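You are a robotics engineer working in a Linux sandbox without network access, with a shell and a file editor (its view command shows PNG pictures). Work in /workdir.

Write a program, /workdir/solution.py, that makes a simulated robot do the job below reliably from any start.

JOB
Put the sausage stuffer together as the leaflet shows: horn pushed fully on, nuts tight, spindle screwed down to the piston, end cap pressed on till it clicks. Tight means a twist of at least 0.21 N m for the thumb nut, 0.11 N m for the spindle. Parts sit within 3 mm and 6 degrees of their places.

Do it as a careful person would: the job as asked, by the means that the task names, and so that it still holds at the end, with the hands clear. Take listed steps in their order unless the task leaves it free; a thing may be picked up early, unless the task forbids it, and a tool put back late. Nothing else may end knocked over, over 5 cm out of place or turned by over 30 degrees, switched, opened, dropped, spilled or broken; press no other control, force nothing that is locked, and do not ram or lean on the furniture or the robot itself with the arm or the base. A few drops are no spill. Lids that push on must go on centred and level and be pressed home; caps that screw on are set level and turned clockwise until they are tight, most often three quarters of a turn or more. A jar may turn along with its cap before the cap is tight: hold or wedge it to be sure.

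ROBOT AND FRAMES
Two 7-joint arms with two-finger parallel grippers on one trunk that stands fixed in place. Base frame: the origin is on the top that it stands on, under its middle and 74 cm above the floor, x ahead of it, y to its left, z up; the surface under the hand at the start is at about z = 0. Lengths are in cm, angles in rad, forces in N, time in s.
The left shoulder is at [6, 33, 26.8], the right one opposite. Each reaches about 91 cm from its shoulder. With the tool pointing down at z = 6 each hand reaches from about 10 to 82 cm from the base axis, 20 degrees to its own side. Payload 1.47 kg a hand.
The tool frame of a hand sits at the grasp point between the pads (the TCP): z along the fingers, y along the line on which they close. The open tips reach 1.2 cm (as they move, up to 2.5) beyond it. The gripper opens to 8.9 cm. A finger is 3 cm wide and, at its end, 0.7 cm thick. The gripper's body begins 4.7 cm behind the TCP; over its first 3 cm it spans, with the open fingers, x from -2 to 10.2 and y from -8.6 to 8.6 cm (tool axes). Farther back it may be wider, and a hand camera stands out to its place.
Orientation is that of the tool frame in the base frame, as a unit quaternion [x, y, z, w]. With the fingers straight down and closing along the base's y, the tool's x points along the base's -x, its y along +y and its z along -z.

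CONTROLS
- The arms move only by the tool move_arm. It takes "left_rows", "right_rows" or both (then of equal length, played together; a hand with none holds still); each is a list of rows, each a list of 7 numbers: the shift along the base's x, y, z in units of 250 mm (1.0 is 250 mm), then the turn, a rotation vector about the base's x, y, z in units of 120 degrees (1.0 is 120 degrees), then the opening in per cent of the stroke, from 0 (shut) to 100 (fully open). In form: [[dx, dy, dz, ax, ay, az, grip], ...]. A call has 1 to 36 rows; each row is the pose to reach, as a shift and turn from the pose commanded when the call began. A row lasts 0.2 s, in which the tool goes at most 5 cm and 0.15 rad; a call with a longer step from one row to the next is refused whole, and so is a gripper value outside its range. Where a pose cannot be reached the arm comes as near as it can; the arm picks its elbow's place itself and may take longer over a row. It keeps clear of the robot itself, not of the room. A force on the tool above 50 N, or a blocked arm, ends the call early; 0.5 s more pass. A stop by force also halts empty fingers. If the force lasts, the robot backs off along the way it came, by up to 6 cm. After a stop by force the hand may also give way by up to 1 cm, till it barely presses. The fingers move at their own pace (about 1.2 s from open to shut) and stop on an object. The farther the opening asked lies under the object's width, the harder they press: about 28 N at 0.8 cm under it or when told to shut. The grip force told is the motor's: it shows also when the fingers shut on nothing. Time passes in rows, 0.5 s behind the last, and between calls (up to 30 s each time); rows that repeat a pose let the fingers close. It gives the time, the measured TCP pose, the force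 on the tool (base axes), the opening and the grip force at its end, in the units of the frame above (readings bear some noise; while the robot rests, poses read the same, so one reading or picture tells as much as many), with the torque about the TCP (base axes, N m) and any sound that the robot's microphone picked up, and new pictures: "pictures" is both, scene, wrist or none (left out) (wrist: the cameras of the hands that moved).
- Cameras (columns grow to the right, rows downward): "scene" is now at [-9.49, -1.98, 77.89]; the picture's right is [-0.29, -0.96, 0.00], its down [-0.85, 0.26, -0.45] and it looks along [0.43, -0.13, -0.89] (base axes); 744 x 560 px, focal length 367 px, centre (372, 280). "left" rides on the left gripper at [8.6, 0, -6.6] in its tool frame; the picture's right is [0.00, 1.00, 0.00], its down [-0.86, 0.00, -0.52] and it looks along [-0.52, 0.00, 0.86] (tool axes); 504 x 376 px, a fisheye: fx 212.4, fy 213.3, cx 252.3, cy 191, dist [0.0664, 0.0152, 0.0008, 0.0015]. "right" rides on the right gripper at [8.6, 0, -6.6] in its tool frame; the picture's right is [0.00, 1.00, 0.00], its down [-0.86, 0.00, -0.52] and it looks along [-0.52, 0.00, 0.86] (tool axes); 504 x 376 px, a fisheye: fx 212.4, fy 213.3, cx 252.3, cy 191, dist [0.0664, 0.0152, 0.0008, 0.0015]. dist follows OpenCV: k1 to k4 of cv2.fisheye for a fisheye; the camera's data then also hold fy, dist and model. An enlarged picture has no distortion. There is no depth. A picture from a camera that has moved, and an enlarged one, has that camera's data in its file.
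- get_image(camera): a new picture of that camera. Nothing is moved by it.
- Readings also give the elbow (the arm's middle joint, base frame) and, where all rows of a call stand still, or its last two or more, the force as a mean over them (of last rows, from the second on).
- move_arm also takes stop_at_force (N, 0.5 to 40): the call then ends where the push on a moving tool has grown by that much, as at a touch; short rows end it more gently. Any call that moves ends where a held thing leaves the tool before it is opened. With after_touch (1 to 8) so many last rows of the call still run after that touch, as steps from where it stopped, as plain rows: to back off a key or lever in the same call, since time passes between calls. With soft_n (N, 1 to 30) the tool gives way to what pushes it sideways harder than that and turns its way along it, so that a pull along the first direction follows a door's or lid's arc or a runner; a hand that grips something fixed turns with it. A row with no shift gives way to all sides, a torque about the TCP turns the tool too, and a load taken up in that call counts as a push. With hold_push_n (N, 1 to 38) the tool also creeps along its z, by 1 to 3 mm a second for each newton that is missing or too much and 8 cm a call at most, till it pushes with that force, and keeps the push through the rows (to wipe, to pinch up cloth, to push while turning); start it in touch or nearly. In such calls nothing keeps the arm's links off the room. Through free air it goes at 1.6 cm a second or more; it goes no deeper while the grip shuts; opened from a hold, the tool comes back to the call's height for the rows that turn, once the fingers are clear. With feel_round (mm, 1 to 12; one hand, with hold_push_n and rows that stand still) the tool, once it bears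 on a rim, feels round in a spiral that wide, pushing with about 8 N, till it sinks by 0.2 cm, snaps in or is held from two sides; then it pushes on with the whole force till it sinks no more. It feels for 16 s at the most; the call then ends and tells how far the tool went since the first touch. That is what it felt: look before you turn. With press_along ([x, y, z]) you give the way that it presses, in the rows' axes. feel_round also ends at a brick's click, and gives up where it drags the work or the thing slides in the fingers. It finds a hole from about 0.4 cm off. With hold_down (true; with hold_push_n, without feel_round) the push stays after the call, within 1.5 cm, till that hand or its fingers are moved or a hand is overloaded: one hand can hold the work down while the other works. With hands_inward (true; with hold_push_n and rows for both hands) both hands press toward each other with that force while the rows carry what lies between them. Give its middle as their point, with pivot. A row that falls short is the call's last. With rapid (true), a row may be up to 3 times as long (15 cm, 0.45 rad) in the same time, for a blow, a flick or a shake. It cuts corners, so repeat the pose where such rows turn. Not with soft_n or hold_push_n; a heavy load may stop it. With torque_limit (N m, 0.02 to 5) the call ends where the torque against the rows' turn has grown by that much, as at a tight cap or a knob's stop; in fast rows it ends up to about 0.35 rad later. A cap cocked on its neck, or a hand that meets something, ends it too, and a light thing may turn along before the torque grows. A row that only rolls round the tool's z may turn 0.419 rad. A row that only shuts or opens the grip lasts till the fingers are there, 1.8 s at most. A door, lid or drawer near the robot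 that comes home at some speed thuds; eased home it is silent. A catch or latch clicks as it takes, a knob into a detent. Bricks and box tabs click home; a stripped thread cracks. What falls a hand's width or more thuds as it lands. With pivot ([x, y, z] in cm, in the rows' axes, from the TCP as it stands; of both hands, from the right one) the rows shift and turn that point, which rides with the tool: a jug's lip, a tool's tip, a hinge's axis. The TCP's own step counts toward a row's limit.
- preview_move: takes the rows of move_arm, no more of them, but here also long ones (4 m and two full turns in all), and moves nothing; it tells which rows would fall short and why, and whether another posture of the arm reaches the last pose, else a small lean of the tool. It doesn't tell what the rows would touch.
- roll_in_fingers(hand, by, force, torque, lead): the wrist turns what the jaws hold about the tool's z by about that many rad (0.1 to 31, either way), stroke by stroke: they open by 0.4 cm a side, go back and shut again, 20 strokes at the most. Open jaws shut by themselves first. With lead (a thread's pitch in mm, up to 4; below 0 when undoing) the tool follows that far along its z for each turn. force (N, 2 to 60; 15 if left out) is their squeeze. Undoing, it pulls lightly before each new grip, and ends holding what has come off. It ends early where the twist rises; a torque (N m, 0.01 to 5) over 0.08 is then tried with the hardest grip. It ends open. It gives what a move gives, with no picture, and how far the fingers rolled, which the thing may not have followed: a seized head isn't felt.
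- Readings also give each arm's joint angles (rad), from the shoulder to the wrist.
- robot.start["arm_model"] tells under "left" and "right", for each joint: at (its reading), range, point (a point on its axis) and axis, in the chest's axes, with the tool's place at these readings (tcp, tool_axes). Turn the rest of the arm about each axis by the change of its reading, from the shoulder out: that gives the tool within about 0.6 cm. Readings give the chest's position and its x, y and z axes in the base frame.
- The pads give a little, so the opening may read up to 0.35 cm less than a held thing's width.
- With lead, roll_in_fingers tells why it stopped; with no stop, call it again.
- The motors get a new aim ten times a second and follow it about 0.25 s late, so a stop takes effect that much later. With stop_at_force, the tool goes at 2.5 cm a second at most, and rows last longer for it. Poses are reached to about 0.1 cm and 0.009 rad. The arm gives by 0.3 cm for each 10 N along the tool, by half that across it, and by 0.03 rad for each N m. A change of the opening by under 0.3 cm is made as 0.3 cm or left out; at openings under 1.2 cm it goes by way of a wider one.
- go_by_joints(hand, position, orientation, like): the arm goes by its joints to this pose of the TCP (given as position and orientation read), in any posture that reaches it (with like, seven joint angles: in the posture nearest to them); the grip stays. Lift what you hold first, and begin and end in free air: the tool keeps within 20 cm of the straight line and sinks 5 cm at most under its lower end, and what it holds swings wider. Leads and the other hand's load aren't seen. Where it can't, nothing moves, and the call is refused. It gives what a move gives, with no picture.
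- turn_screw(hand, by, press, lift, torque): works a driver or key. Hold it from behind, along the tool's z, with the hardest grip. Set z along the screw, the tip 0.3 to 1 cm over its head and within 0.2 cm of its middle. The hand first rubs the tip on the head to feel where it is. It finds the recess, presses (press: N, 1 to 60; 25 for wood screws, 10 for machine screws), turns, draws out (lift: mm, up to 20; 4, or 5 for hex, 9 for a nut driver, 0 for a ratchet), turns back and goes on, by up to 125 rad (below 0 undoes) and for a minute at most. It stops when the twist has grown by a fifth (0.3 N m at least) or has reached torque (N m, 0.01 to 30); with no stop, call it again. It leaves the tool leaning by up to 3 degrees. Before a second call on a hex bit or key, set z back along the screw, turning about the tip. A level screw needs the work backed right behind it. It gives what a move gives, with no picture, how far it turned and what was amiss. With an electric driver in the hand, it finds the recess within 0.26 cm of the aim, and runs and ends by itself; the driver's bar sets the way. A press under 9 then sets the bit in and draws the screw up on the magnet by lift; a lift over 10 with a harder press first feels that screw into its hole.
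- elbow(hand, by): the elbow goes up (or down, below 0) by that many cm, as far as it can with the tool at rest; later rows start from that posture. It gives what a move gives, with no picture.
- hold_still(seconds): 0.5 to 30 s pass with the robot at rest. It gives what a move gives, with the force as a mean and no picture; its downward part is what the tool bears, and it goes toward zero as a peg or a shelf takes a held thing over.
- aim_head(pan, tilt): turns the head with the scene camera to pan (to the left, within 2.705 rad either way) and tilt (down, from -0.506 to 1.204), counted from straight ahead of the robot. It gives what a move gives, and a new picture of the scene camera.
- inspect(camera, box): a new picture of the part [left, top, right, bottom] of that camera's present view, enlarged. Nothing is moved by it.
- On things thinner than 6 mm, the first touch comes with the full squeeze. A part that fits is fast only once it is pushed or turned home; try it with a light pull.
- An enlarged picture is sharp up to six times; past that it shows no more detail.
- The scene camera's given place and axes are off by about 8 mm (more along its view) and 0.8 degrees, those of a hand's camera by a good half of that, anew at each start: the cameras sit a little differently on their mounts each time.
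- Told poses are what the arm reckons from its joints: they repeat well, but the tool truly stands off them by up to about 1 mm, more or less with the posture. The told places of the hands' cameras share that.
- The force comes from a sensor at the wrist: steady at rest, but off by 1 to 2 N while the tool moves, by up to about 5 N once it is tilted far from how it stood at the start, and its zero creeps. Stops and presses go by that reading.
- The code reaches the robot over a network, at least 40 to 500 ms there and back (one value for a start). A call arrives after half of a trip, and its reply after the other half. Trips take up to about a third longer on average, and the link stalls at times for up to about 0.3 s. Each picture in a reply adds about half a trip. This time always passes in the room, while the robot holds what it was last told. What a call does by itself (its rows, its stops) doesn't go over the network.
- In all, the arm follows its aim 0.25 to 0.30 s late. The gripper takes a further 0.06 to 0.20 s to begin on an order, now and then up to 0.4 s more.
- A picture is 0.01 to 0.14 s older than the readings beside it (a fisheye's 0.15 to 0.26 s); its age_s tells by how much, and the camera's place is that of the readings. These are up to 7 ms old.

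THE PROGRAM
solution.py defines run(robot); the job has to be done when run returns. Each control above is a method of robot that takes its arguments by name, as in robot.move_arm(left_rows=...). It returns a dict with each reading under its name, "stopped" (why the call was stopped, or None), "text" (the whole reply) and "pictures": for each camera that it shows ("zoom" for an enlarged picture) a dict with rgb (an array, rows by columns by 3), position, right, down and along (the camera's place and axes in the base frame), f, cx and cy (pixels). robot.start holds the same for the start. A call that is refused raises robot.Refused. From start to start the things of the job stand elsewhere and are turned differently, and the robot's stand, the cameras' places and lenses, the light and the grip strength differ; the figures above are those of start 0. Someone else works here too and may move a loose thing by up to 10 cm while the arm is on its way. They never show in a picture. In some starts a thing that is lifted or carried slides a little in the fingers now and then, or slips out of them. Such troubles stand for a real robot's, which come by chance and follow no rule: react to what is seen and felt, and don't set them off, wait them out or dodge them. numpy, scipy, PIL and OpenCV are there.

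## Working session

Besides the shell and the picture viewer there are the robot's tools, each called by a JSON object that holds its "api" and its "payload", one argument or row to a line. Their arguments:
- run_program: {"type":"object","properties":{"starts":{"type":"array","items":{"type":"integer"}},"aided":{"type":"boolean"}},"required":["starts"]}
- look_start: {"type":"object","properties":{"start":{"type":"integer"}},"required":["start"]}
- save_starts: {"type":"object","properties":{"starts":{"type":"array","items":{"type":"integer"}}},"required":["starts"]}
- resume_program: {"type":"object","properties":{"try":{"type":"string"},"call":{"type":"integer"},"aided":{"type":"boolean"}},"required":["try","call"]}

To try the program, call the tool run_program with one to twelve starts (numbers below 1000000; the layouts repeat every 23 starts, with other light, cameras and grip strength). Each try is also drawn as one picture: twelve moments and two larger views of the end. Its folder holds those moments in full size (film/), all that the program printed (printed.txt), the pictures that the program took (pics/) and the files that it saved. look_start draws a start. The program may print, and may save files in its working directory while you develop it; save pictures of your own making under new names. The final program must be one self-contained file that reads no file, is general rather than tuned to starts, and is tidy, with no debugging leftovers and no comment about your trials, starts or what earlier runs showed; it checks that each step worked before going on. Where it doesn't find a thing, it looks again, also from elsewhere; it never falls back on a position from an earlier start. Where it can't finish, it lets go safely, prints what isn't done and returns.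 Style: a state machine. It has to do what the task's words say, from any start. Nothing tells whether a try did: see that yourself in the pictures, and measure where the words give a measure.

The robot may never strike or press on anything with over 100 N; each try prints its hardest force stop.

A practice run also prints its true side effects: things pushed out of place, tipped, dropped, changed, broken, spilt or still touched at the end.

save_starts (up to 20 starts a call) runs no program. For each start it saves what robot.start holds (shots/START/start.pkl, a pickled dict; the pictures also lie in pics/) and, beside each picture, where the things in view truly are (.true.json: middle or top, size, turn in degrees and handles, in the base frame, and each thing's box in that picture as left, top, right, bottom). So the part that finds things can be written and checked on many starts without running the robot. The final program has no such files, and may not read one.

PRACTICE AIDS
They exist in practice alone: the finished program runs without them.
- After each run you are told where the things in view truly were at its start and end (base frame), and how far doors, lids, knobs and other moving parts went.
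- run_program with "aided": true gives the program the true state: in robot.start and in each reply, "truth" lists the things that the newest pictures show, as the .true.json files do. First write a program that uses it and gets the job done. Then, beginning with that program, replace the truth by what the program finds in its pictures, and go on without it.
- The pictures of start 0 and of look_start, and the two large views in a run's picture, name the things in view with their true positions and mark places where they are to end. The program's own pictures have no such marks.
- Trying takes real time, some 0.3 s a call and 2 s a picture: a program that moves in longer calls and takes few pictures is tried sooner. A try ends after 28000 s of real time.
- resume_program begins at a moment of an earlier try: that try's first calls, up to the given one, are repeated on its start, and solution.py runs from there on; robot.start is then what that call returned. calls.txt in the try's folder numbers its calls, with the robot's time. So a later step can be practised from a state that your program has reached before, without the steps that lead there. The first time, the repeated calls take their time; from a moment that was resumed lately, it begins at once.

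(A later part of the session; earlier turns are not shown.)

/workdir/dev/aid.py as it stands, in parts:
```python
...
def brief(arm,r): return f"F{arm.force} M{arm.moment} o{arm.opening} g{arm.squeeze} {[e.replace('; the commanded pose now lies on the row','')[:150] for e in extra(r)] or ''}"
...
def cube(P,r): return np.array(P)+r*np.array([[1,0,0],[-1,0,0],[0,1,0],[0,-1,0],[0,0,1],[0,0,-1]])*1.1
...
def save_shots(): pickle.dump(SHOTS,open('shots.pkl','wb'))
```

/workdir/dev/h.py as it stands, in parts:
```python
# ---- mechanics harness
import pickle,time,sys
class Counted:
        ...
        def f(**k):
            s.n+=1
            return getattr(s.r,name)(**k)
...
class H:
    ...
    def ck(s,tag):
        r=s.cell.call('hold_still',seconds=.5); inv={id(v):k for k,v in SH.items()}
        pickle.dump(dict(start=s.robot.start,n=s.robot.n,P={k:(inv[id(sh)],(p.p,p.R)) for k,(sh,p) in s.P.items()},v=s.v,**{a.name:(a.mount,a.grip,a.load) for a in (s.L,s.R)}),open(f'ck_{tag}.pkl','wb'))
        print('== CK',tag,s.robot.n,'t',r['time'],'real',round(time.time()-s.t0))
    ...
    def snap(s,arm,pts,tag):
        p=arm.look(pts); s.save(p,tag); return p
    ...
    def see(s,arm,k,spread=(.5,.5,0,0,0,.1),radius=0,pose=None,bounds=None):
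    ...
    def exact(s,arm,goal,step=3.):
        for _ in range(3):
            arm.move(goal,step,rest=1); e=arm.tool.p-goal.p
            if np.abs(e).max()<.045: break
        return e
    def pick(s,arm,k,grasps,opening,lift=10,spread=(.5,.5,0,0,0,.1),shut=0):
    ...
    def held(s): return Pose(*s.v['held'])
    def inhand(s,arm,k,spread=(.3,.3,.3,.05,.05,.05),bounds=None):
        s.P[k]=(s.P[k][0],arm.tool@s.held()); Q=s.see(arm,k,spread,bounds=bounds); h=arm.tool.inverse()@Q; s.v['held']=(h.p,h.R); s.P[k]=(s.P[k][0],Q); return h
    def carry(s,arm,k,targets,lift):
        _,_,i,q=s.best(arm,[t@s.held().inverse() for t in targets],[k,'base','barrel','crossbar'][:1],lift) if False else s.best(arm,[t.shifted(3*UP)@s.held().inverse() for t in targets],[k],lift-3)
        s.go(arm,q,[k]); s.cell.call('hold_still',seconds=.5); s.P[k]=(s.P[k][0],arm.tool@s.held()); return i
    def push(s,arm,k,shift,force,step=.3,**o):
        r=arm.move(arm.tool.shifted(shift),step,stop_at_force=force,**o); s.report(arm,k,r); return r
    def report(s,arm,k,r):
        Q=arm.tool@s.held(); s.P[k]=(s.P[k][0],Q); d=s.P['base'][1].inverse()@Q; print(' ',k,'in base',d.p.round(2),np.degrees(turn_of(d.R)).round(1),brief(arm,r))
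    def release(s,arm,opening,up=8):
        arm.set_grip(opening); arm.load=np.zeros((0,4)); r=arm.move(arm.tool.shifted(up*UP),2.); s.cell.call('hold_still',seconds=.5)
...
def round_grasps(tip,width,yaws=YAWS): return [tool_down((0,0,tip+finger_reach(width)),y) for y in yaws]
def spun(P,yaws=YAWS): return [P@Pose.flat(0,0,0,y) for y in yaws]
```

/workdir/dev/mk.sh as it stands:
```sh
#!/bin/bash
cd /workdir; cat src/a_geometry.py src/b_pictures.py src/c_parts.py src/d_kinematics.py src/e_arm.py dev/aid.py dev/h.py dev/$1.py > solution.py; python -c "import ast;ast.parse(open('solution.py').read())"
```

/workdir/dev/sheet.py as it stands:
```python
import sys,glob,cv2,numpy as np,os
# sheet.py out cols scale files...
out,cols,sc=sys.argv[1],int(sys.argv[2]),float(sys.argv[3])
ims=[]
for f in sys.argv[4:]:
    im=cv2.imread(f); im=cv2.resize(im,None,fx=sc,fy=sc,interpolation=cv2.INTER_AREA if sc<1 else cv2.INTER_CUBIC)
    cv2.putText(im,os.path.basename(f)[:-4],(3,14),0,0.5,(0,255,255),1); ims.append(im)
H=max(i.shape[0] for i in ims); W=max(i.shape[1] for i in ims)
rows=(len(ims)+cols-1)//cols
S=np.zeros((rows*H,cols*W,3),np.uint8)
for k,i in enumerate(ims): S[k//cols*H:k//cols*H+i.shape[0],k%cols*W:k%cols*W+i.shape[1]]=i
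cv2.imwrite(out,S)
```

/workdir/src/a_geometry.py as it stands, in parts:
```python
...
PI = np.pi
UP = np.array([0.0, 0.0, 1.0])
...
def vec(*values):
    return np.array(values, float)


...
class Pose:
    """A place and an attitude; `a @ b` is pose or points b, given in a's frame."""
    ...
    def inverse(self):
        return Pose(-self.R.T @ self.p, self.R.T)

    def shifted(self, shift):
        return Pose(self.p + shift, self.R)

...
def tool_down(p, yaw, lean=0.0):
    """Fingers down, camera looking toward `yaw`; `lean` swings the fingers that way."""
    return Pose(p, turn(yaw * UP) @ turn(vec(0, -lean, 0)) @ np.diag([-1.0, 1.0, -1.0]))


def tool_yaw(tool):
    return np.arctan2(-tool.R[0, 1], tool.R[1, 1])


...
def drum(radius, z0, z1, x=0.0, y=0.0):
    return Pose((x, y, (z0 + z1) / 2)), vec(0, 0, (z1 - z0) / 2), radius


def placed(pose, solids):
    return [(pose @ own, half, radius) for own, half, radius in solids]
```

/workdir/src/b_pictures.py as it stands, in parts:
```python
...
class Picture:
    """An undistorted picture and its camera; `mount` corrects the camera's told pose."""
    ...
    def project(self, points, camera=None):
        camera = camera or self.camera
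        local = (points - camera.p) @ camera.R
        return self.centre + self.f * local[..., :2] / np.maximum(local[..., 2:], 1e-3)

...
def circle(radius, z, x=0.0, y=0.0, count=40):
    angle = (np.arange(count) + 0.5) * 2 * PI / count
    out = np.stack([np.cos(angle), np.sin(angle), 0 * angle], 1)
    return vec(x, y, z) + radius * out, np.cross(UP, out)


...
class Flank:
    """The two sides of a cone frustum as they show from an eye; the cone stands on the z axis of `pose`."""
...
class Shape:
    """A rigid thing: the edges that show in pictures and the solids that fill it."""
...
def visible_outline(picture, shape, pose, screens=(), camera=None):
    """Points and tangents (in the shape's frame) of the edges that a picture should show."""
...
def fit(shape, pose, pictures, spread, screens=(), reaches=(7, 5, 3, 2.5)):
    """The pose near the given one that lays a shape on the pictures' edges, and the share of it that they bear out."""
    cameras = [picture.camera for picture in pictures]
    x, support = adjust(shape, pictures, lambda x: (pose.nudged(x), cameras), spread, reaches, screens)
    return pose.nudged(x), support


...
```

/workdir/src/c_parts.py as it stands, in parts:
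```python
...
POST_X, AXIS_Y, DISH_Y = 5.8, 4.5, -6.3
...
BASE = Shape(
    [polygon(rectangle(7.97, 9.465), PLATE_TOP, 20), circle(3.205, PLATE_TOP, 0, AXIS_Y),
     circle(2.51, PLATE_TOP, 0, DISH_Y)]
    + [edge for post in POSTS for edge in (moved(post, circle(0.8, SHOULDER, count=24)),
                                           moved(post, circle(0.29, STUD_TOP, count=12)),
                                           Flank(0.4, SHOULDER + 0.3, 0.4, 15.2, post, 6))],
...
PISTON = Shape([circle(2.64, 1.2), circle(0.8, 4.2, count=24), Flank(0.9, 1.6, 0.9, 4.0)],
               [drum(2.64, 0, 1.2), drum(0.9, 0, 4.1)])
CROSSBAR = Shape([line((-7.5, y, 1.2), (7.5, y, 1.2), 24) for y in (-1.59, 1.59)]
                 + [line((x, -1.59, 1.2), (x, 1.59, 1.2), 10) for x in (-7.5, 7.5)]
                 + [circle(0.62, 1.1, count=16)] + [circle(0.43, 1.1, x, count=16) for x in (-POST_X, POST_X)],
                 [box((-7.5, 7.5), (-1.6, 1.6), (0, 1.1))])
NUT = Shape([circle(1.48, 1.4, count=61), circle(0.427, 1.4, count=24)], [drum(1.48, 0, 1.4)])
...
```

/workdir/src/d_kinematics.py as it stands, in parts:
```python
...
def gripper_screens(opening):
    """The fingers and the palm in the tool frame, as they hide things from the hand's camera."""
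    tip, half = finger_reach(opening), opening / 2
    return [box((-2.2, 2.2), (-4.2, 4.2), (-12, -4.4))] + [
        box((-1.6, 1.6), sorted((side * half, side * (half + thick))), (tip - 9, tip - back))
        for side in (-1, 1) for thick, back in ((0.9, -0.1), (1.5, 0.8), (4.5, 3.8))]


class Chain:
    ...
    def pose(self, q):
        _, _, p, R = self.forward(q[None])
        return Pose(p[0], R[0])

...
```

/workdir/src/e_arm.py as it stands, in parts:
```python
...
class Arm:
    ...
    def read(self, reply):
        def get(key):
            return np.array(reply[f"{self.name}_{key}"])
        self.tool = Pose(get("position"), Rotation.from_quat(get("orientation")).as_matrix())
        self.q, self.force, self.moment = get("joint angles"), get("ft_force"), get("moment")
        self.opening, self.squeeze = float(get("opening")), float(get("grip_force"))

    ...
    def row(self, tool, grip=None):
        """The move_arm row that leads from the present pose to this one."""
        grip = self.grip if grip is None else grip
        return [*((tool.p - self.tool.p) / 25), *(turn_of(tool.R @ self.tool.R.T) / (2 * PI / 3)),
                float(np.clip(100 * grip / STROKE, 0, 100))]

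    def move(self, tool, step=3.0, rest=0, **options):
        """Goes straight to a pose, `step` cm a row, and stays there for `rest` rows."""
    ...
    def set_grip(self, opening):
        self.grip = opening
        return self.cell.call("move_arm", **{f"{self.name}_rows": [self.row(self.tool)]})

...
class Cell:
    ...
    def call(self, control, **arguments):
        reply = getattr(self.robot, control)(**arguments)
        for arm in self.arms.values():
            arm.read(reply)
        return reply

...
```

{"api": "resume_program", "payload": {
  "try": "011_start4",
  "call": 119,
  "aided": true
}}

```text
start 4: the program ran to its end; ended at 207 s after 42 calls; force stops 0; side effects: st piston is still touched; picture: runs/012_start4/film.png
truly, at the start (base frame, cm): stuffer base middle [29.3, 4.2, 7.9], turned -93.0 degrees; drip dish middle [39.4, -23.7, 1.1], turned 152.0 degrees; stuffer barrel middle [27.7, -15.0, 5.0], turned -8.0 degrees; stuffing horn middle [34.4, 27.5, 2.7], turned -79.0 degrees; piston middle [17.9, -11.7, 2.1], turned -125.0 degrees; crossbar middle [36.3, -41.8, 0.6], turned -88.0 degrees; spacer ring middle [44.4, 37.6, 0.4], turned 20.0 degrees; crank middle [49.8, 28.9, 2.2], turned -176.0 degrees; thumb nut middle [20.6, -27.3, 0.7], turned 122.0 degrees; thumb nut middle [41.6, -9.2, 0.7], turned 101.0 degrees; spindle middle [35.6, 21.1, 6.6], turned -79.0 degrees; end cap middle [15.7, 29.2, 0.9], turned 4.0 degrees; leaflet middle [57.7, -7.5, 13.3], turned -94.0 degrees; parts rest middle [34.9, 24.5, 1.6], turned -79.0 degrees
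truly, at the end (base frame, cm): stuffer base middle [29.3, 4.2, 7.9], turned -93.0 degrees; drip dish middle [23.0, 4.6, 2.1], turned -160.0 degrees; stuffer barrel middle [32.2, 4.1, 6.0], turned -92.0 degrees; stuffing horn middle [25.7, 4.3, 5.3], turned -92.0 degrees; piston middle [34.0, 4.1, 9.9], turned -123.0 degrees; crossbar middle [36.3, -41.8, 0.6], turned -88.0 degrees; spacer ring middle [44.4, 37.6, 0.4], turned 20.0 degrees; crank middle [49.8, 28.9, 2.2], turned -176.0 degrees; thumb nut middle [20.6, -27.3, 0.7], turned 122.0 degrees; thumb nut middle [41.6, -9.2, 0.7], turned 101.0 degrees; spindle middle [35.6, 21.1, 6.6], turned -79.0 degrees; end cap middle [15.7, 29.2, 0.9], turned 4.0 degrees; parts rest middle [34.9, 24.5, 1.6], turned -79.0 degrees; leaflet middle [57.7, -7.5, 13.3], turned -94.0 degrees
orn in base [ 0.08 -3.76  5.28] [-0.7  0.5  0.4] F[-15.   -1.1   4.3] M[ 0.    0.09 -0.08] o2.56 g27.5 
  horn in base [ 0.07 -3.75  5.27] [-0.7  0.5  0.3] F[-14.9  -1.2   4.2] M[ 0.    0.1  -0.09] o2.56 g27.1 
  horn in base [ 0.09 -3.76  5.26] [-0.7  0.5  0.6] F[-12.5   0.4   4. ] M[-0.01  0.08 -0.1 ] o2.56 g28.0 
 see horn sup 0.91 d [-0.026 -0.05  -0.054] [ 0.8  -0.   -0.24]
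horn [ 0.06077139 -3.81467959  5.20428384]
== CK horn 129 t 169.9 real 19
 best right 0 safety 1.52 [ 0.72 -0.8   0.35  2.88  0.29  1.04 -0.14]
 route 2 1.17
 see piston sup 0.86 d [-0.044  0.011  0.   ] [0. 0. 0.]
 down [-0.02  0.07  0.01] F[ 0.1  0.3 -0.1] M[-0.04  0.01  0.  ] o4.0 g0.0 
 shut F[0.  0.5 0. ] M[-0.05  0.01  0.01] o1.8 g27.9 
 lifted F[ 0.1  0.1 -0.3] M[-0.02  0.    0.  ] o1.8 g28.0 
 best right 11 safety 3.47 [ 0.93 -0.02  0.    2.07  0.    1.08 -0.08]
 route 2 1.19
 see piston sup 0.68 d [-0.014 -0.107 -0.03 ] [ 0.03 -0.19  0.  ]
 see barrel sup 0.90 d [-0.045 -0.013 -0.039] [0. 0. 0.]
[ 0.02136614  0.02589602 -0.01931088]
== CK pistonready 146 t 192.0 real 40
  piston in base [-0.07  4.49 10.97] [ -0.3  -0.1 -30.4] F[ 0.   0.1 -0.3] M[-0.01  0.    0.01] o1.8 g28.0 
  piston in base [-0.08  4.48 10.68] [ -0.3  -0.1 -30.4] F[-0.2  0.1 -0.2] M[-0.02 -0.03  0.01] o1.8 g28.0 
  piston in base [-0.09  4.5  10.27] [ -0.2  -0.2 -30.4] F[-0.1  0.2 -0.2] M[-0.03 -0.02  0.01] o1.8 g28.0 
  piston in base [-0.11  4.5   9.97] [ -0.3  -0.1 -30.4] F[ 0.   0.1 -0.4] M[-0.02 -0.01  0.  ] o1.8 g27.6 
  piston in base [-0.11  4.48  9.61] [ -0.3  -0.1 -30.4] F[ 0.   0.  -0.4] M[0.   0.01 0.01] o1.8 g27.9 
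  piston in base [-0.11  4.5   9.29] [ -0.3  -0.1 -30.4] F[ 0.   0.  -0.1] M[0.   0.01 0.01] o1.8 g28.6 
  piston in base [-0.09  4.48  8.89] [ -0.3  -0.1 -30.4] F[-0.1  0.2 -0.3] M[-0.03 -0.01  0.  ] o1.8 g27.7 
  piston in base [-0.1   4.51  8.57] [ -0.3  -0.1 -30.4] F[ 0.1  0.  -0.3] M[0.   0.02 0.  ] o1.8 g28.5 
  piston in base [-0.1   4.5   8.22] [ -0.3  -0.1 -30.4] F[ 0.1  0.  -0.2] M[-0.01  0.01  0.  ] o1.8 g28.5 
  piston in base [-0.07  4.48  7.83] [ -0.2  -0.2 -30.4] F[ 0.   0.1 -0.2] M[-0.01  0.    0.01] o1.8 g28.2 
  piston in base [-0.13  4.55  7.78] [  0.1  -0.1 -30.3] F[-0.8 -1.   4.3] M[-0.09  0.   -0.02] o1.8 g27.0 
  piston in base [-0.15  4.54  7.78] [ -0.   -0.  -30.3] F[-1.5 -2.9 10.5] M[-0.17  0.06 -0.01] o1.8 g28.2 
  piston in base [-0.21  4.54  7.81] [ -0.1   0.  -30.4] F[-3.8 -5.9 18.2] M[-0.21  0.14 -0.03] o1.8 g28.6 
== CK pistonin 161 t 207.4 real 60
```

```bash
cd /workdir; cat > dev/e9.py <<'E'
def run(robot):
    h=H(robot,'/workdir/runs/012_start4/ck_pistonin.pkl'); L,R=h.L,h.R
    try:
        B=h.P['base'][1]; R.move(R.tool.shifted(.55*UP)); h.release(R,3.2,10); h.P['piston']=(PISTON,B@Pose((0,AXIS_Y,7.8)))
        h.pick(R,'crossbar',round_grasps(.2,3.2,[0,PI]),5.0)
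        T=spun(B@Pose((0,AXIS_Y,15.8)),[0,PI]); i=h.carry(R,'crossbar',T,4)
        hd=h.inhand(R,'crossbar',(.3,.3,.3,.02,.05,.05)); B=h.see(R,'base',(.2,.2,.1,0,0,.02),bounds=vec(0,4.5,13)); h.P['base']=(BASE,B)
        T=spun(B@Pose((0,AXIS_Y,15.8)),[0,PI])[i]; print(h.exact(R,T.shifted(.4*UP)@hd.inverse())); h.ck('barready')
        h.push(R,'crossbar',-3.8*UP,6); h.report(R,'crossbar',h.cell.call('hold_still',seconds=.5)); h.release(R,5.0,7)
        h.P['crossbar']=(CROSSBAR,B@Pose((0,AXIS_Y,13))); h.P['crossbar']=(CROSSBAR,h.see(R,'crossbar',(.2,.2,.2,.02,.02,.02)))
        h.pick(R,'nut2',round_grasps(.3,3.0),5.0,spread=(.5,.5,0,0,0,0))
        T=spun(B@Pose((5.8,AXIS_Y,15.8))); i=h.carry(R,'nut2',T,4)
        hd=h.inhand(R,'nut2',(.3,.3,.1,.02,.05,0)); B=h.see(R,'base',(.2,.2,.1,0,0,.02),bounds=vec(5.8,4.5,13)); h.P['base']=(BASE,B)
        T=spun(B@Pose((5.8,AXIS_Y,15.8)))[i]; print(h.exact(R,T.shifted(.3*UP)@hd.inverse()))
        h.push(R,'nut2',-1.5*UP,4,step=.15); h.report(R,'nut2',h.cell.call('hold_still',seconds=.5)); h.ck('nutready'); print(R.q)
        r=h.cell.call('roll_in_fingers',hand='right',by=6.3,lead=1.25,torque=.3); h.report(R,'nut2',r); print(r['text'][-600:],R.q,r['time']); h.snap(R,R.tool@cube((0,0,2),3.5),'roll')
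    finally: save_shots()
E
dev/mk.sh e9
```

```text
(no output)
```

{"api": "resume_program", "payload": {
  "try": "012_start4",
  "call": 161,
  "aided": true
}}

```text
start 4: the program ran to its end; ended at 295 s after 51 calls; force stops 0; side effects: none; picture: runs/013_start4/film.png
truly, at the start (base frame, cm): stuffer base middle [29.3, 4.2, 7.9], turned -93.0 degrees; drip dish middle [39.4, -23.7, 1.1], turned 152.0 degrees; stuffer barrel middle [27.7, -15.0, 5.0], turned -8.0 degrees; stuffing horn middle [34.4, 27.5, 2.7], turned -79.0 degrees; piston middle [17.9, -11.7, 2.1], turned -125.0 degrees; crossbar middle [36.3, -41.8, 0.6], turned -88.0 degrees; spacer ring middle [44.4, 37.6, 0.4], turned 20.0 degrees; crank middle [49.8, 28.9, 2.2], turned -176.0 degrees; thumb nut middle [20.6, -27.3, 0.7], turned 122.0 degrees; thumb nut middle [41.6, -9.2, 0.7], turned 101.0 degrees; spindle middle [35.6, 21.1, 6.6], turned -79.0 degrees; end cap middle [15.7, 29.2, 0.9], turned 4.0 degrees; leaflet middle [57.7, -7.5, 13.3], turned -94.0 degrees; parts rest middle [34.9, 24.5, 1.6], turned -79.0 degrees
truly, at the end (base frame, cm): stuffer base middle [29.3, 4.2, 7.9], turned -93.0 degrees; drip dish middle [23.0, 4.6, 2.1], turned -160.0 degrees; stuffer barrel middle [32.2, 4.1, 6.0], turned -92.0 degrees; stuffing horn middle [25.7, 4.3, 5.2], turned -92.0 degrees; piston middle [33.9, 4.1, 9.9], turned -123.0 degrees; crossbar middle [33.8, 4.0, 13.6], turned -93.0 degrees; spacer ring middle [44.4, 37.6, 0.4], turned 20.0 degrees; crank middle [49.8, 28.9, 2.2], turned -176.0 degrees; thumb nut middle [20.6, -27.3, 0.7], turned 122.0 degrees; thumb nut middle [33.5, -1.8, 15.6], turned 116.0 degrees; spindle middle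 [35.6, 21.1, 6.6], turned -79.0 degrees; end cap middle [15.7, 29.2, 0.9], turned 4.0 degrees; leaflet middle [57.7, -7.5, 13.3], turned -94.0 degrees; parts rest middle [34.9, 24.5, 1.6], turned -79.0 degrees
.    2.07 -0.    1.09  2.54]
 route 2 1.16
 see crossbar sup 0.69 d [ 0.059 -0.108  0.07 ] [-0.09 -0.16 -0.34]
 see base sup 0.83 d [-0.016 -0.067  0.073] [ 0.    0.   -0.59]
[-0.02503653  0.03865938  0.0185909 ]
== CK barready 184 t 238.5 real 26
  crossbar in base [-1.000e-02  4.460e+00  1.566e+01] [ 0.3 -0.4  0.1] F[-0.6 -1.1 -0.4] M[0.04 0.01 0.04] o3.2 g27.6 ["stopped in row 4 (right hand): the force on the tool changed by as much as was asked's line, as far along as the tool got"]
  crossbar in base [-1.00e-02  4.44e+00  1.57e+01] [0.2 0.2 0.1] F[-0.2 -0.2 -1.6] M[ 0.02 -0.02  0.01] o3.2 g28.2 
 see crossbar sup 0.81 d [-0.027 -0.058  0.009] [ 0.01 -0.8   0.23]
 best right 9 safety 2.41 [ 0.59  0.01  0.    2.35 -0.    0.79 -2.74]
 route 2 1.11
 see nut2 sup 0.52 d [0.022 0.049 0.   ] [0. 0. 0.]
 down [ 0.    0.02 -0.05] F[-0.1 -0.1  0. ] M[ 0.02 -0.01  0.01] o4.97 g0.1 
 shut F[0.3 0.1 0.2] M[0.01 0.02 0.01] o3.01 g28.0 
 lifted F[ 0.  -0.2 -0.6] M[ 0.03 -0.01  0.01] o3.01 g27.9 
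 best right 7 safety 3.42 [ 0.85 -0.17  0.    2.24  0.    1.08 -2.77]
 route 4 1.71
 see nut2 sup 0.53 d [0.134 0.057 0.002] [ 0.32 -0.8  -0.  ]
 see base sup 0.74 d [-0.104 -0.02  -0.14 ] [0.   0.   0.22]
[-0.02434391  0.04272391 -0.00086208]
  nut2 in base [ 5.78  4.43 15.71] [ 1.000e-01 -2.000e-01 -1.497e+02] F[ 0.   0.1 -0.5] M[-0.01  0.01  0.02] o3.01 g27.4 ["stopped in row 5 (right hand): the force on the tool changed by as much as was asked's line, as far along as the tool got"]
  nut2 in base [ 5.77  4.44 15.74] [ 1.000e-01 -2.000e-01 -1.497e+02] F[-0.3 -0.3 -0.6] M[-0.01  0.01  0.01] o3.01 g27.9 
== CK nutready 210 t 274.9 real 55
[ 0.829 -0.122  0.024  2.309 -0.01   0.956 -2.765]
  nut2 in base [ 5.83  4.7  15.65] [ 0.6 -0.9 29.1] F[-0.2  0.1  0. ] M[-0.01 -0.03  0.01] o4.48 g0.1 ['fingers rolled: 6.301', 'strokes: 3']
angles: [-0.356, -0.723, -0.002, 2.215, -0.002, 1.651, -0.356]
left_elbow: [-8.49, 27.61, 52.21]
right_position: [33.56, -1.72, 18.29]
right_orientation: [0.973, 0.229, 0.001, 0.003]
right_ft_force: [-0.2, 0.1, 0.0]
right_mean force: [-0.25, -0.34, 0.03]
right_moment: [-0.01, -0.03, 0.01]
right_opening: 4.48
right_grip_force: 0.1
right_joint angles: [0.567, -0.124, 0.278, 2.307, 0.033, 0.956, 0.363]
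right_elbow: [6.41, -31.01, 56.5]
chest position: [0.01, -0.0, 26.8]
chest axes: [[1.0, 0.0, 0.0], [0.0, 1.0, 0.0], [0.0, 0.0, 1.0]]
head pan, tilt: [-0.117, 1.105]
fingers rolled: 6.301
strokes: 3 [ 0.567 -0.124  0.278  2.307  0.033  0.956  0.363] 294.4
```

```bash
cd /workdir; head -22 runs/013_start4/printed.txt | cut -c1-220;  python dev/sheet.py pics/s.png 4 0.9 runs/013_start4/v*.png
```

```text
 best right 1 safety 2.35 [-0.28 -0.37  0.    2.73 -0.    0.79  1.25]
 route 4 1.15
 see crossbar sup 0.65 d [ 0.103 -0.108  0.   ] [ 0.    0.   -0.56]
 down [ 0.02  0.02 -0.  ] F[0.  0.2 0. ] M[-0.02  0.01  0.  ] o4.97 g0.0 
 shut F[-0.6  0.8  2.1] M[ 0.11 -0.04  0.01] o3.2 g27.4 
 lifted F[-0.1 -0.1 -1.5] M[ 0.02 -0.02  0.  ] o3.2 g27.9 
 best right 0 safety 5.64 [ 0.93 -0.02  0.    2.07 -0.    1.09  2.54]
 route 2 1.16
 see crossbar sup 0.69 d [ 0.059 -0.108  0.07 ] [-0.09 -0.16 -0.34]
 see base sup 0.83 d [-0.016 -0.067  0.073] [ 0.    0.   -0.59]
[-0.02503653  0.03865938  0.0185909 ]
== CK barready 184 t 238.5 real 26
  crossbar in base [-1.000e-02  4.460e+00  1.566e+01] [ 0.3 -0.4  0.1] F[-0.6 -1.1 -0.4] M[0.04 0.01 0.04] o3.2 g27.6 ["stopped in row 4 (right hand): the force on the tool changed by as much as was asked's line, as far 
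  crossbar in base [-1.00e-02  4.44e+00  1.57e+01] [0.2 0.2 0.1] F[-0.2 -0.2 -1.6] M[ 0.02 -0.02  0.01] o3.2 g28.2 
 see crossbar sup 0.81 d [-0.027 -0.058  0.009] [ 0.01 -0.8   0.23]
 best right 9 safety 2.41 [ 0.59  0.01  0.    2.35 -0.    0.79 -2.74]
 route 2 1.11
 see nut2 sup 0.52 d [0.022 0.049 0.   ] [0. 0. 0.]
 down [ 0.    0.02 -0.05] F[-0.1 -0.1  0. ] M[ 0.02 -0.01  0.01] o4.97 g0.1 
 shut F[0.3 0.1 0.2] M[0.01 0.02 0.01] o3.01 g28.0 
 lifted F[ 0.  -0.2 -0.6] M[ 0.03 -0.01  0.01] o3.01 g27.9 
 best right 7 safety 3.42 [ 0.85 -0.17  0.    2.24  0.    1.08 -2.77]
```

View /workdir/pics/s.png

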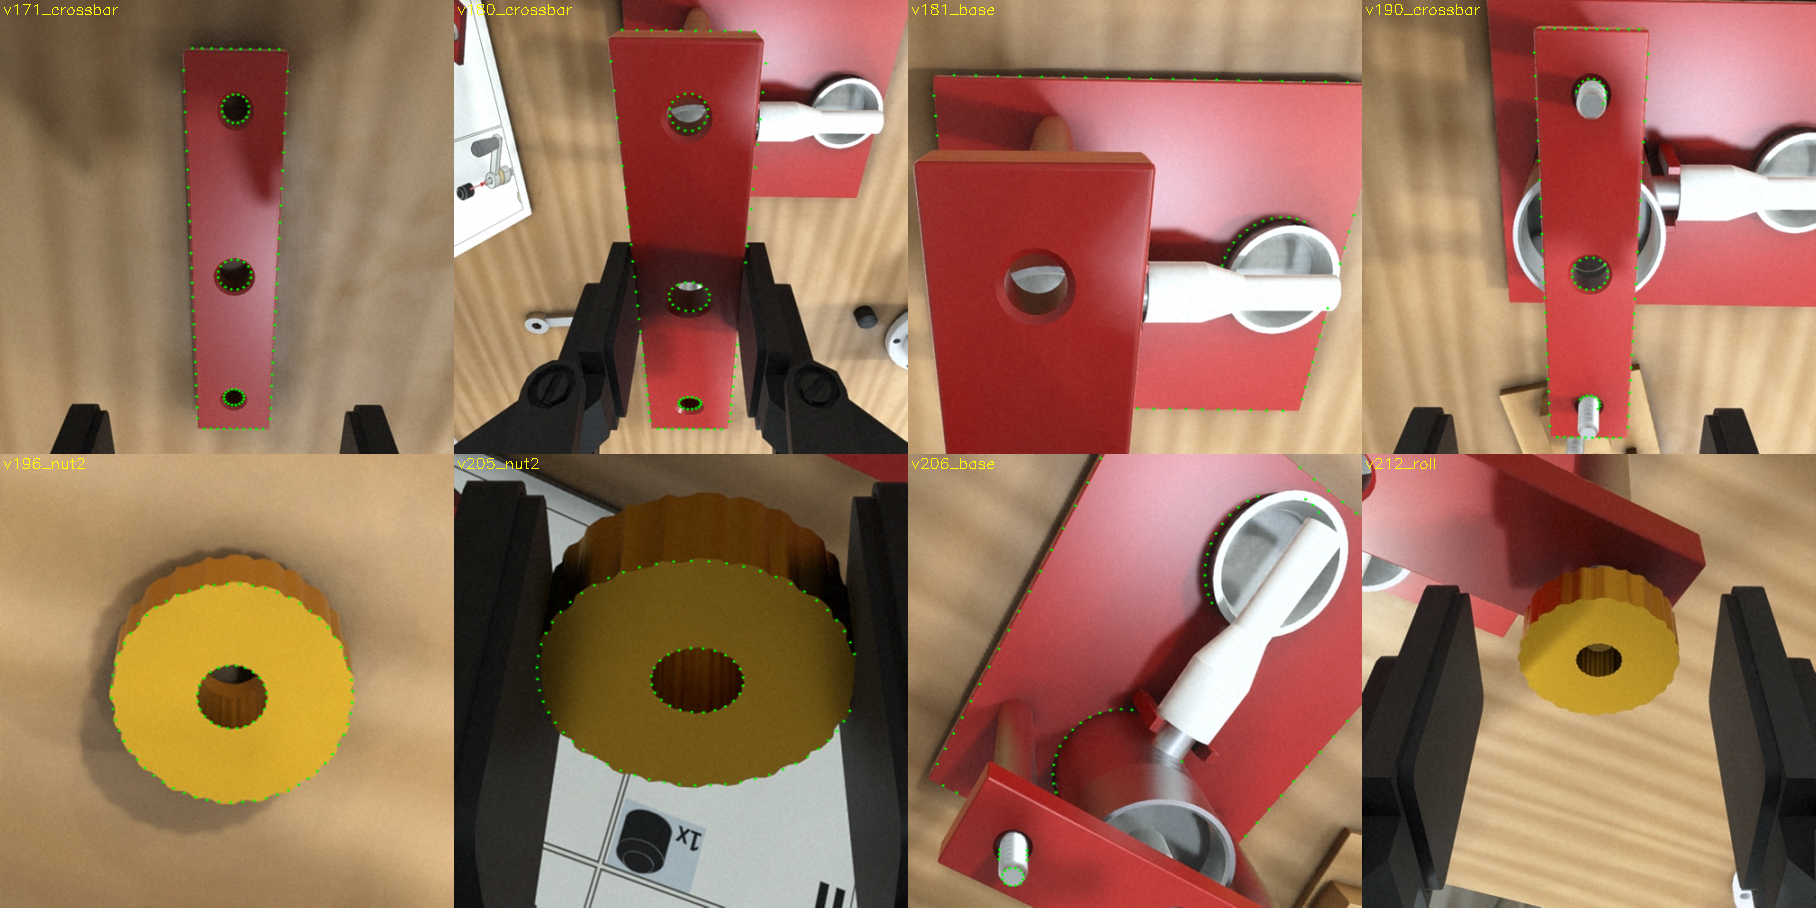

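```bash
cd /workdir; sed -i 's/^import pickle,time,sys/import pickle,time,sys\nnp.set_printoptions(suppress=True)/' dev/h.py
cat > dev/e10.py <<'E'
def run(robot):
    h=H(robot,'/workdir/runs/013_start4/ck_nutready.pkl'); L,R=h.L,h.R
    B=h.P['base'][1]; k='nut2'
    top=R.tool.shifted(.45*UP)
    def trial(name,off,f):
        R.move(Pose(R.tool.p*vec(1,1,0)+top.p*UP,R.tool.R),.5); h.exact(R,top.shifted(B.R@vec(*off,0))); t=h.cell.call('hold_still',seconds=.5)['time']
        r=f(); print(name,off,round(r['time']-t,1),end=''); h.report(R,k,r)
    down=lambda **o: (lambda: R.move(R.tool.shifted(-1.6*UP),.2,**o))
    for off in ((0,0),(0,.1),(.1,0),(-.1,0),(0,.2)): trial('A',off,down(stop_at_force=14))
    for off in ((0,0),(0,.1),(.1,0),(-.1,0),(0,.2)): trial('B',off,down(stop_at_force=14,soft_n=1.5))
    for off in ((0,0),(.1,0),(0,.3)): trial('C',off,lambda: h.cell.call('move_arm',right_rows=[R.row(R.tool)]*6,hold_push_n=8,feel_round=3))
    for off in ((0,0),(.1,0)): trial('D',off,lambda: h.cell.call('move_arm',right_rows=[R.row(R.tool)]*12,hold_push_n=8,soft_n=1.5))
    h.inhand(R,'nut2',(.3,.3,.1,.02,.05,0))
E
dev/mk.sh e10
```

```text
(no output)
```

{"api": "resume_program", "payload": {
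  "try": "013_start4",
  "call": 210,
  "aided": true
}}

```text
start 4: the program ran to its end; ended at 395 s after 75 calls; force stops 0; side effects: st nut is still touched; picture: runs/014_start4/film.png
truly, at the start (base frame, cm): stuffer base middle [29.3, 4.2, 7.9], turned -93.0 degrees; drip dish middle [39.4, -23.7, 1.1], turned 152.0 degrees; stuffer barrel middle [27.7, -15.0, 5.0], turned -8.0 degrees; stuffing horn middle [34.4, 27.5, 2.7], turned -79.0 degrees; piston middle [17.9, -11.7, 2.1], turned -125.0 degrees; crossbar middle [36.3, -41.8, 0.6], turned -88.0 degrees; spacer ring middle [44.4, 37.6, 0.4], turned 20.0 degrees; crank middle [49.8, 28.9, 2.2], turned -176.0 degrees; thumb nut middle [20.6, -27.3, 0.7], turned 122.0 degrees; thumb nut middle [41.6, -9.2, 0.7], turned 101.0 degrees; spindle middle [35.6, 21.1, 6.6], turned -79.0 degrees; end cap middle [15.7, 29.2, 0.9], turned 4.0 degrees; leaflet middle [57.7, -7.5, 13.3], turned -94.0 degrees; parts rest middle [34.9, 24.5, 1.6], turned -79.0 degrees
truly, at the end (base frame, cm): stuffer base middle [29.3, 4.1, 7.9], turned -94.0 degrees; drip dish middle [23.0, 4.5, 2.1], turned -161.0 degrees; stuffer barrel middle [32.2, 3.9, 6.0], turned -93.0 degrees; stuffing horn middle [25.7, 4.2, 5.2], turned -93.0 degrees; piston middle [33.9, 3.9, 9.9], turned -124.0 degrees; crossbar middle [33.8, 3.8, 13.6], turned -93.0 degrees; spacer ring middle [44.4, 37.6, 0.4], turned 20.0 degrees; crank middle [49.8, 28.9, 2.2], turned -176.0 degrees; thumb nut middle [20.6, -27.3, 0.7], turned 122.0 degrees; thumb nut middle [33.6, -1.9, 15.9], turned 130.0 degrees; spindle middle [35.6, 21.1, 6.6], turned -79.0 degrees; end cap middle [15.7, 29.2, 0.9], turned 4.0 degrees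; leaflet middle [57.7, -7.5, 13.3], turned -94.0 degrees; parts rest middle [34.9, 24.5, 1.6], turned -79.0 degrees
(0, 0) 2.5  nut2 in base [ 5.82  4.4  15.02] [  -0.    -0.3 -149.7] F[-5.6 -4.2  8.5] M[-0.07  0.1   0.  ] o3.01 g27.9 
A (0, 0.1) 2.5  nut2 in base [ 5.83  4.41 14.97] [   0.4   -0.3 -149.7] F[-5.6 -4.1  8.8] M[-0.04  0.12  0.02] o3.01 g27.9 
A (0.1, 0) 2.5  nut2 in base [ 5.86  4.37 14.97] [  -0.3   -0.7 -149.7] F[-3.3 -3.8  8.2] M[-0.06  0.05  0.01] o3.01 g28.2 
A (-0.1, 0) 2.4  nut2 in base [ 5.82  4.46 14.74] [  -0.    -0.  -149.8] F[ 0.7 -3.   3.1] M[-0.03 -0.02  0.03] o2.95 g27.7 
A (0, 0.2) 2.5  nut2 in base [ 5.61  4.86 15.17] [  -0.5    0.4 -149.8] F[-2.1  2.1  6.5] M[ 0.05  0.04 -0.01] o2.92 g28.2 
B (0, 0) 2.5  nut2 in base [ 5.72  4.67 14.91] [   0.1   -0.3 -149.8] F[ 0.3 -1.6  5.3] M[-0.07 -0.02  0.  ] o2.92 g28.1 
B (0, 0.1) 2.5  nut2 in base [ 5.69  4.65 14.9 ] [  -0.3    0.4 -149.9] F[-1.1 -1.3  4.9] M[-0.03 -0.05 -0.01] o2.92 g28.4 
B (0.1, 0) 2.4  nut2 in base [ 5.71  4.68 14.89] [  -0.8    0.3 -149.8] F[ 0.1 -0.3  5.3] M[ 0.02 -0.05 -0.01] o2.92 g28.2 
B (-0.1, 0) 2.5  nut2 in base [ 5.7   4.65 14.9 ] [   0.3    0.3 -149.8] F[ 0.3 -2.   6.2] M[-0.06 -0.02  0.01] o2.92 g27.5 
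B (0, 0.2) 2.5  nut2 in base [ 5.69  4.66 14.89] [  -0.5   -0.2 -149.8] F[-1.3 -2.4  6.3] M[-0.02 -0.01  0.  ] o2.92 g27.7 
C (0, 0) 7.0  nut2 in base [ 5.84  4.63 14.86] [  -0.9    1.8 -150.4] F[-1.1 -2.5  1.3] M[-0.02 -0.05  0.  ] o2.92 g27.9 ['the right tool went since the first touch: [-0.08, -0.18, -0.03]', 'stopped in row 6 (right hand): it sank and bears again, or is held from two sides; the commanded pose is now the measured one']
C (0.1, 0) 7.2  nut2 in base [ 5.84  4.62 14.88] [  -1.1    0.4 -150. ] F[0.3 0.3 0.4] M[ 0.04 -0.07  0.  ] o2.88 g28.1 ['the right tool went since the first touch: [0.0, -0.05, 0.0]', 'stopped in row 6 (right hand): it sank and bears again, or is held from two sides; the commanded pose is now the measured one']
C (0, 0.3) 7.5  nut2 in base [ 5.83  4.6  14.87] [   0.4   -0.2 -150. ] F[-0.5  0.3  1. ] M[ 0.04 -0.05  0.  ] o2.88 g28.5 ['the right tool went since the first touch: [-0.14, -0.04, -0.27]', 'stopped in row 6 (right hand): it sank and bears again, or is held from two sides; the commanded pose is now the measured one']
D (0, 0) 3.0  nut2 in base [ 5.79  4.61 14.86] [  -0.2    0.1 -150.1] F[ 0.2 -0.8  6.9] M[-0.01 -0.05  0.  ] o2.88 g28.3 
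D (0.1, 0) 3.1  nut2 in base [ 5.84  4.6  14.85] [  -0.4    0.7 -149.6] F[ 0.1 -0.8  7.1] M[ 0.02 -0.13 -0.01] o2.88 g27.8 
 see nut2 sup 0.11 d [-0.033  0.005  0.015] [-0.11  0.13  0.  ]
```

```bash
cd /workdir; cut -c1-330 runs/014_start4/printed.txt | sed 's/(right hand): the force on the tool changed.*//'
```

```text
A (0, 0) 2.5  nut2 in base [ 5.82  4.4  15.02] [  -0.    -0.3 -149.7] F[-5.6 -4.2  8.5] M[-0.07  0.1   0.  ] o3.01 g27.9 
A (0, 0.1) 2.5  nut2 in base [ 5.83  4.41 14.97] [   0.4   -0.3 -149.7] F[-5.6 -4.1  8.8] M[-0.04  0.12  0.02] o3.01 g27.9 
A (0.1, 0) 2.5  nut2 in base [ 5.86  4.37 14.97] [  -0.3   -0.7 -149.7] F[-3.3 -3.8  8.2] M[-0.06  0.05  0.01] o3.01 g28.2 
A (-0.1, 0) 2.4  nut2 in base [ 5.82  4.46 14.74] [  -0.    -0.  -149.8] F[ 0.7 -3.   3.1] M[-0.03 -0.02  0.03] o2.95 g27.7 
A (0, 0.2) 2.5  nut2 in base [ 5.61  4.86 15.17] [  -0.5    0.4 -149.8] F[-2.1  2.1  6.5] M[ 0.05  0.04 -0.01] o2.92 g28.2 
B (0, 0) 2.5  nut2 in base [ 5.72  4.67 14.91] [   0.1   -0.3 -149.8] F[ 0.3 -1.6  5.3] M[-0.07 -0.02  0.  ] o2.92 g28.1 
B (0, 0.1) 2.5  nut2 in base [ 5.69  4.65 14.9 ] [  -0.3    0.4 -149.9] F[-1.1 -1.3  4.9] M[-0.03 -0.05 -0.01] o2.92 g28.4 
B (0.1, 0) 2.4  nut2 in base [ 5.71  4.68 14.89] [  -0.8    0.3 -149.8] F[ 0.1 -0.3  5.3] M[ 0.02 -0.05 -0.01] o2.92 g28.2 
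B (-0.1, 0) 2.5  nut2 in base [ 5.7   4.65 14.9 ] [   0.3    0.3 -149.8] F[ 0.3 -2.   6.2] M[-0.06 -0.02  0.01] o2.92 g27.5 
B (0, 0.2) 2.5  nut2 in base [ 5.69  4.66 14.89] [  -0.5   -0.2 -149.8] F[-1.3 -2.4  6.3] M[-0.02 -0.01  0.  ] o2.92 g27.7 
C (0, 0) 7.0  nut2 in base [ 5.84  4.63 14.86] [  -0.9    1.8 -150.4] F[-1.1 -2.5  1.3] M[-0.02 -0.05  0.  ] o2.92 g27.9 ['the right tool went since the first touch: [-0.08, -0.18, -0.03]', 'stopped in row 6 (right hand): it sank and bears again, or is held from two sides; the commanded pose is now the measured one']
C (0.1, 0) 7.2  nut2 in base [ 5.84  4.62 14.88] [  -1.1    0.4 -150. ] F[0.3 0.3 0.4] M[ 0.04 -0.07  0.  ] o2.88 g28.1 ['the right tool went since the first touch: [0.0, -0.05, 0.0]', 'stopped in row 6 (right hand): it sank and bears again, or is held from two sides; the commanded pose is now the measured one']
C (0, 0.3) 7.5  nut2 in base [ 5.83  4.6  14.87] [   0.4   -0.2 -150. ] F[-0.5  0.3  1. ] M[ 0.04 -0.05  0.  ] o2.88 g28.5 ['the right tool went since the first touch: [-0.14, -0.04, -0.27]', 'stopped in row 6 (right hand): it sank and bears again, or is held from two sides; the commanded pose is now the measured one']
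D (0, 0) 3.0  nut2 in base [ 5.79  4.61 14.86] [  -0.2    0.1 -150.1] F[ 0.2 -0.8  6.9] M[-0.01 -0.05  0.  ] o2.88 g28.3 
D (0.1, 0) 3.1  nut2 in base [ 5.84  4.6  14.85] [  -0.4    0.7 -149.6] F[ 0.1 -0.8  7.1] M[ 0.02 -0.13 -0.01] o2.88 g27.8 
 see nut2 sup 0.11 d [-0.033  0.005  0.015] [-0.11  0.13  0.  ]
```

```bash
cd /workdir; cat > dev/ld.py <<'E'
import pickle,sys,time,glob
for f in ('a_geometry','b_pictures','c_parts','d_kinematics'): exec(open(f'/workdir/src/{f}.py').read())
np.set_printoptions(suppress=True,linewidth=170)
def pic(s,mount=None):
    R=s['told'][1]; return Picture(dict(rgb=s['rgb'],position=s['told'][0],right=R[:,0],down=R[:,1],along=R[:,2],f=s['f'],cx=s['centre'][0]+.5,cy=s['centre'][1]+.5),s['mount'] if mount is None else mount)
def dots(p,sh,pose,scr=(),sc=1,col=(0,255,0),im=None):
    if im is None: im=cv2.resize(p.rgb[:,:,::-1].astype(np.uint8),None,fx=sc,fy=sc,interpolation=cv2.INTER_CUBIC).copy()
    for u in p.project(pose@visible_outline(p,sh,pose,scr)[0]): cv2.circle(im,tuple(int(v) for v in np.round(((u+.5)*sc-.5)*16)),14,col,-1,cv2.LINE_AA,4)
    return im
def sheet(ims,cols,name='s'):
    H=max(i.shape[0] for i in ims); W=max(i.shape[1] for i in ims); O=np.zeros((-(-len(ims)//cols)*H,cols*W,3),np.uint8)
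    for k,i in enumerate(ims): O[k//cols*H:k//cols*H+i.shape[0],k%cols*W:k%cols*W+i.shape[1]]=i
    cv2.imwrite(f'/workdir/pics/{name}.png',O)
E
cat > dev/t2.py <<'E'
exec(open('/workdir/dev/ld.py').read())
S=pickle.load(open('runs/013_start4/shots.pkl','rb')); print([s['tag'] for s in S])
B0=Pose(*pickle.load(open('runs/009_start4/ck_cal.pkl','rb'))['P']['base'][1]); print('cal base',B0.p,B0.yaw, 'stud',B0@vec(5.8,4.5,15.8))
d=pickle.load(open('runs/013_start4/ck_nutready.pkl','rb')); B=Pose(*d['P']['base'][1]); print('used',B.p,B.yaw,'stud',B@vec(5.8,4.5,15.8),'felt',B@vec(5.75,4.65,15.8)); print('held',d['v']['held'][0])
s=S[6]; p=pic(s); STUD=Shape([circle(.29,15.8,count=24),Flank(.4,14.3,.4,15.5,count=10)],[drum(.39,0,15.6)])
scr=placed(B@Pose((0,4.5,13)),CROSSBAR.solids)
for sp in ((.3,.3,0,0,0,0),(.3,.3,.3,0,0,0)):
    Q,sup=fit(STUD,B0@Pose((5.8,4.5,0)),[p],sp,scr); print('stud only',Q.p,sup)
    Q2,sup=fit(CROSSBAR,B0@Pose((0,4.5,13)),[p],sp[:5]+(.02,)); print('bar',Q2@vec(5.8,0,0),sup)
im=dots(p,BASE,B,scr,3); im=dots(p,STUD,Q,scr,3,(255,0,0),im)[1100:1512,100:700]
s=S[5]; p=pic(s); T=Pose(*s['tool']); N=T@Pose(*d['v']['held'])
for sp in ((.3,.3,0,0,0,0),(.3,.3,.3,0,0,0),(.3,.3,.3,.05,.05,0)):
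    Q,sup=fit(NUT,N,[p],sp,placed(T,gripper_screens(3))); print('nut',(T.inverse()@Q).p,sup)
sheet([im,dots(p,NUT,N)],2)
E
python dev/t2.py
```

```text
['crossbar', 'crossbar', 'base', 'crossbar', 'nut2', 'nut2', 'base']
cal base [29.30829469  4.18343406  0.        ] -1.6235563338419787 stud [33.49616691 -1.84580522 15.8       ]
used [29.3051834   4.25649682 -0.08891633] -1.6211112739045794 stud [33.50778494 -1.76248485 15.71108367] felt [33.66010979 -1.72009219 15.71108367]
held [0.09184567 0.11760904 2.72807564]
stud only [33.45299768 -1.78253712  0.        ] 0.955525
bar [33.46045377 -1.80526585 13.        ] 0.7980768
stud only [33.39939085 -1.80876143  0.09204338] 0.95512587
bar [33.50291579 -1.79289549 12.90378811] 0.79677945
nut [0.09053092 0.11826092 2.72807535] 0.5257113
nut [0.11119684 0.11926466 2.7101155 ] 0.55477196
nut [0.06459166 0.10626371 2.73412641] 0.5406387
```

View /workdir/pics/s.png

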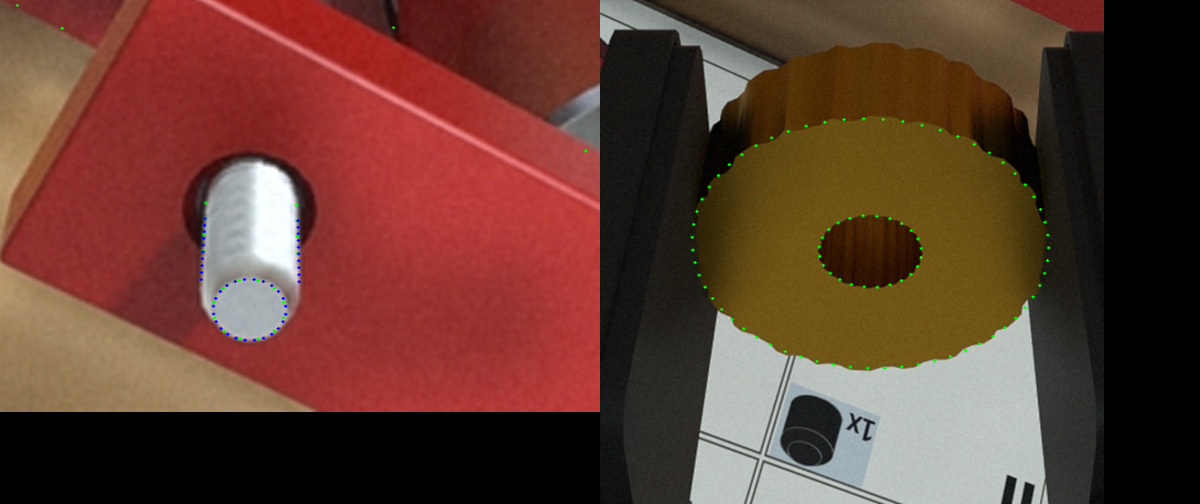

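```bash
cd /workdir; cat > dev/e11.py <<'E'
def run(robot):
    h=H(robot,'/workdir/runs/013_start4/ck_nutready.pkl'); L,R=h.L,h.R
    B=h.P['base'][1]; k='nut2'
    r=R.move(R.tool.shifted(-1.3*UP),.2,stop_at_force=10,soft_n=1.5); h.report(R,k,r)
    N=R.tool@h.held(); print('tool',R.tool.p,'nut',N.p)
    def nut():
        h.cell.call('hold_still',seconds=.5); Q=h.see(R,k,(.3,.3,.3,0,0,0)); h.P[k]=(NUT,Q); print('  nut at',Q.p.round(2),'tool',R.tool.p.round(2),'q7',R.q[6],[t['centre'] for t in h.robot.r.get_image(camera='right')['truth'] if 'nut' in t['name']])
    R.set_grip(4.2); nut()
    c=vec(33.47,-1.79,R.tool.p[2]); h.exact(R,Pose(c,tool_down(c,tool_yaw(R.tool)).R))
    def roll(by,**o):
        t=h.cell.call('hold_still',seconds=.5)['time']; r=h.cell.call('roll_in_fingers',hand='right',by=by,lead=1.25,**o); print('roll',by,o,round(r['time']-t,1),r['stopped'],brief(R,r)); R.grip=R.opening; nut()
    roll(12.6,torque=.3); h.ck('threaded')
    y0=tool_yaw(R.tool); s=-1 if R.q[6]<0 else 1
    for dy in (0,PI/2,PI):
        h.exact(R,tool_down(vec(*c[:2],R.tool.p[2]),y0+s*dy)); f0=np.array(h.cell.call('hold_still',seconds=.5)['right_mean force']); R.set_grip(0); f=np.array(h.cell.call('hold_still',seconds=.5)['right_mean force'])
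        print('grip yaw',round(np.degrees(tool_yaw(R.tool))),'F in tool',(R.tool.R.T@(f-f0)).round(1),R.tool.p.round(2),R.opening); R.set_grip(4.2)
    roll(31,torque=.3); roll(10,torque=.3); h.ck('nut1')
E
dev/mk.sh e11
```

```text
(no output)
```

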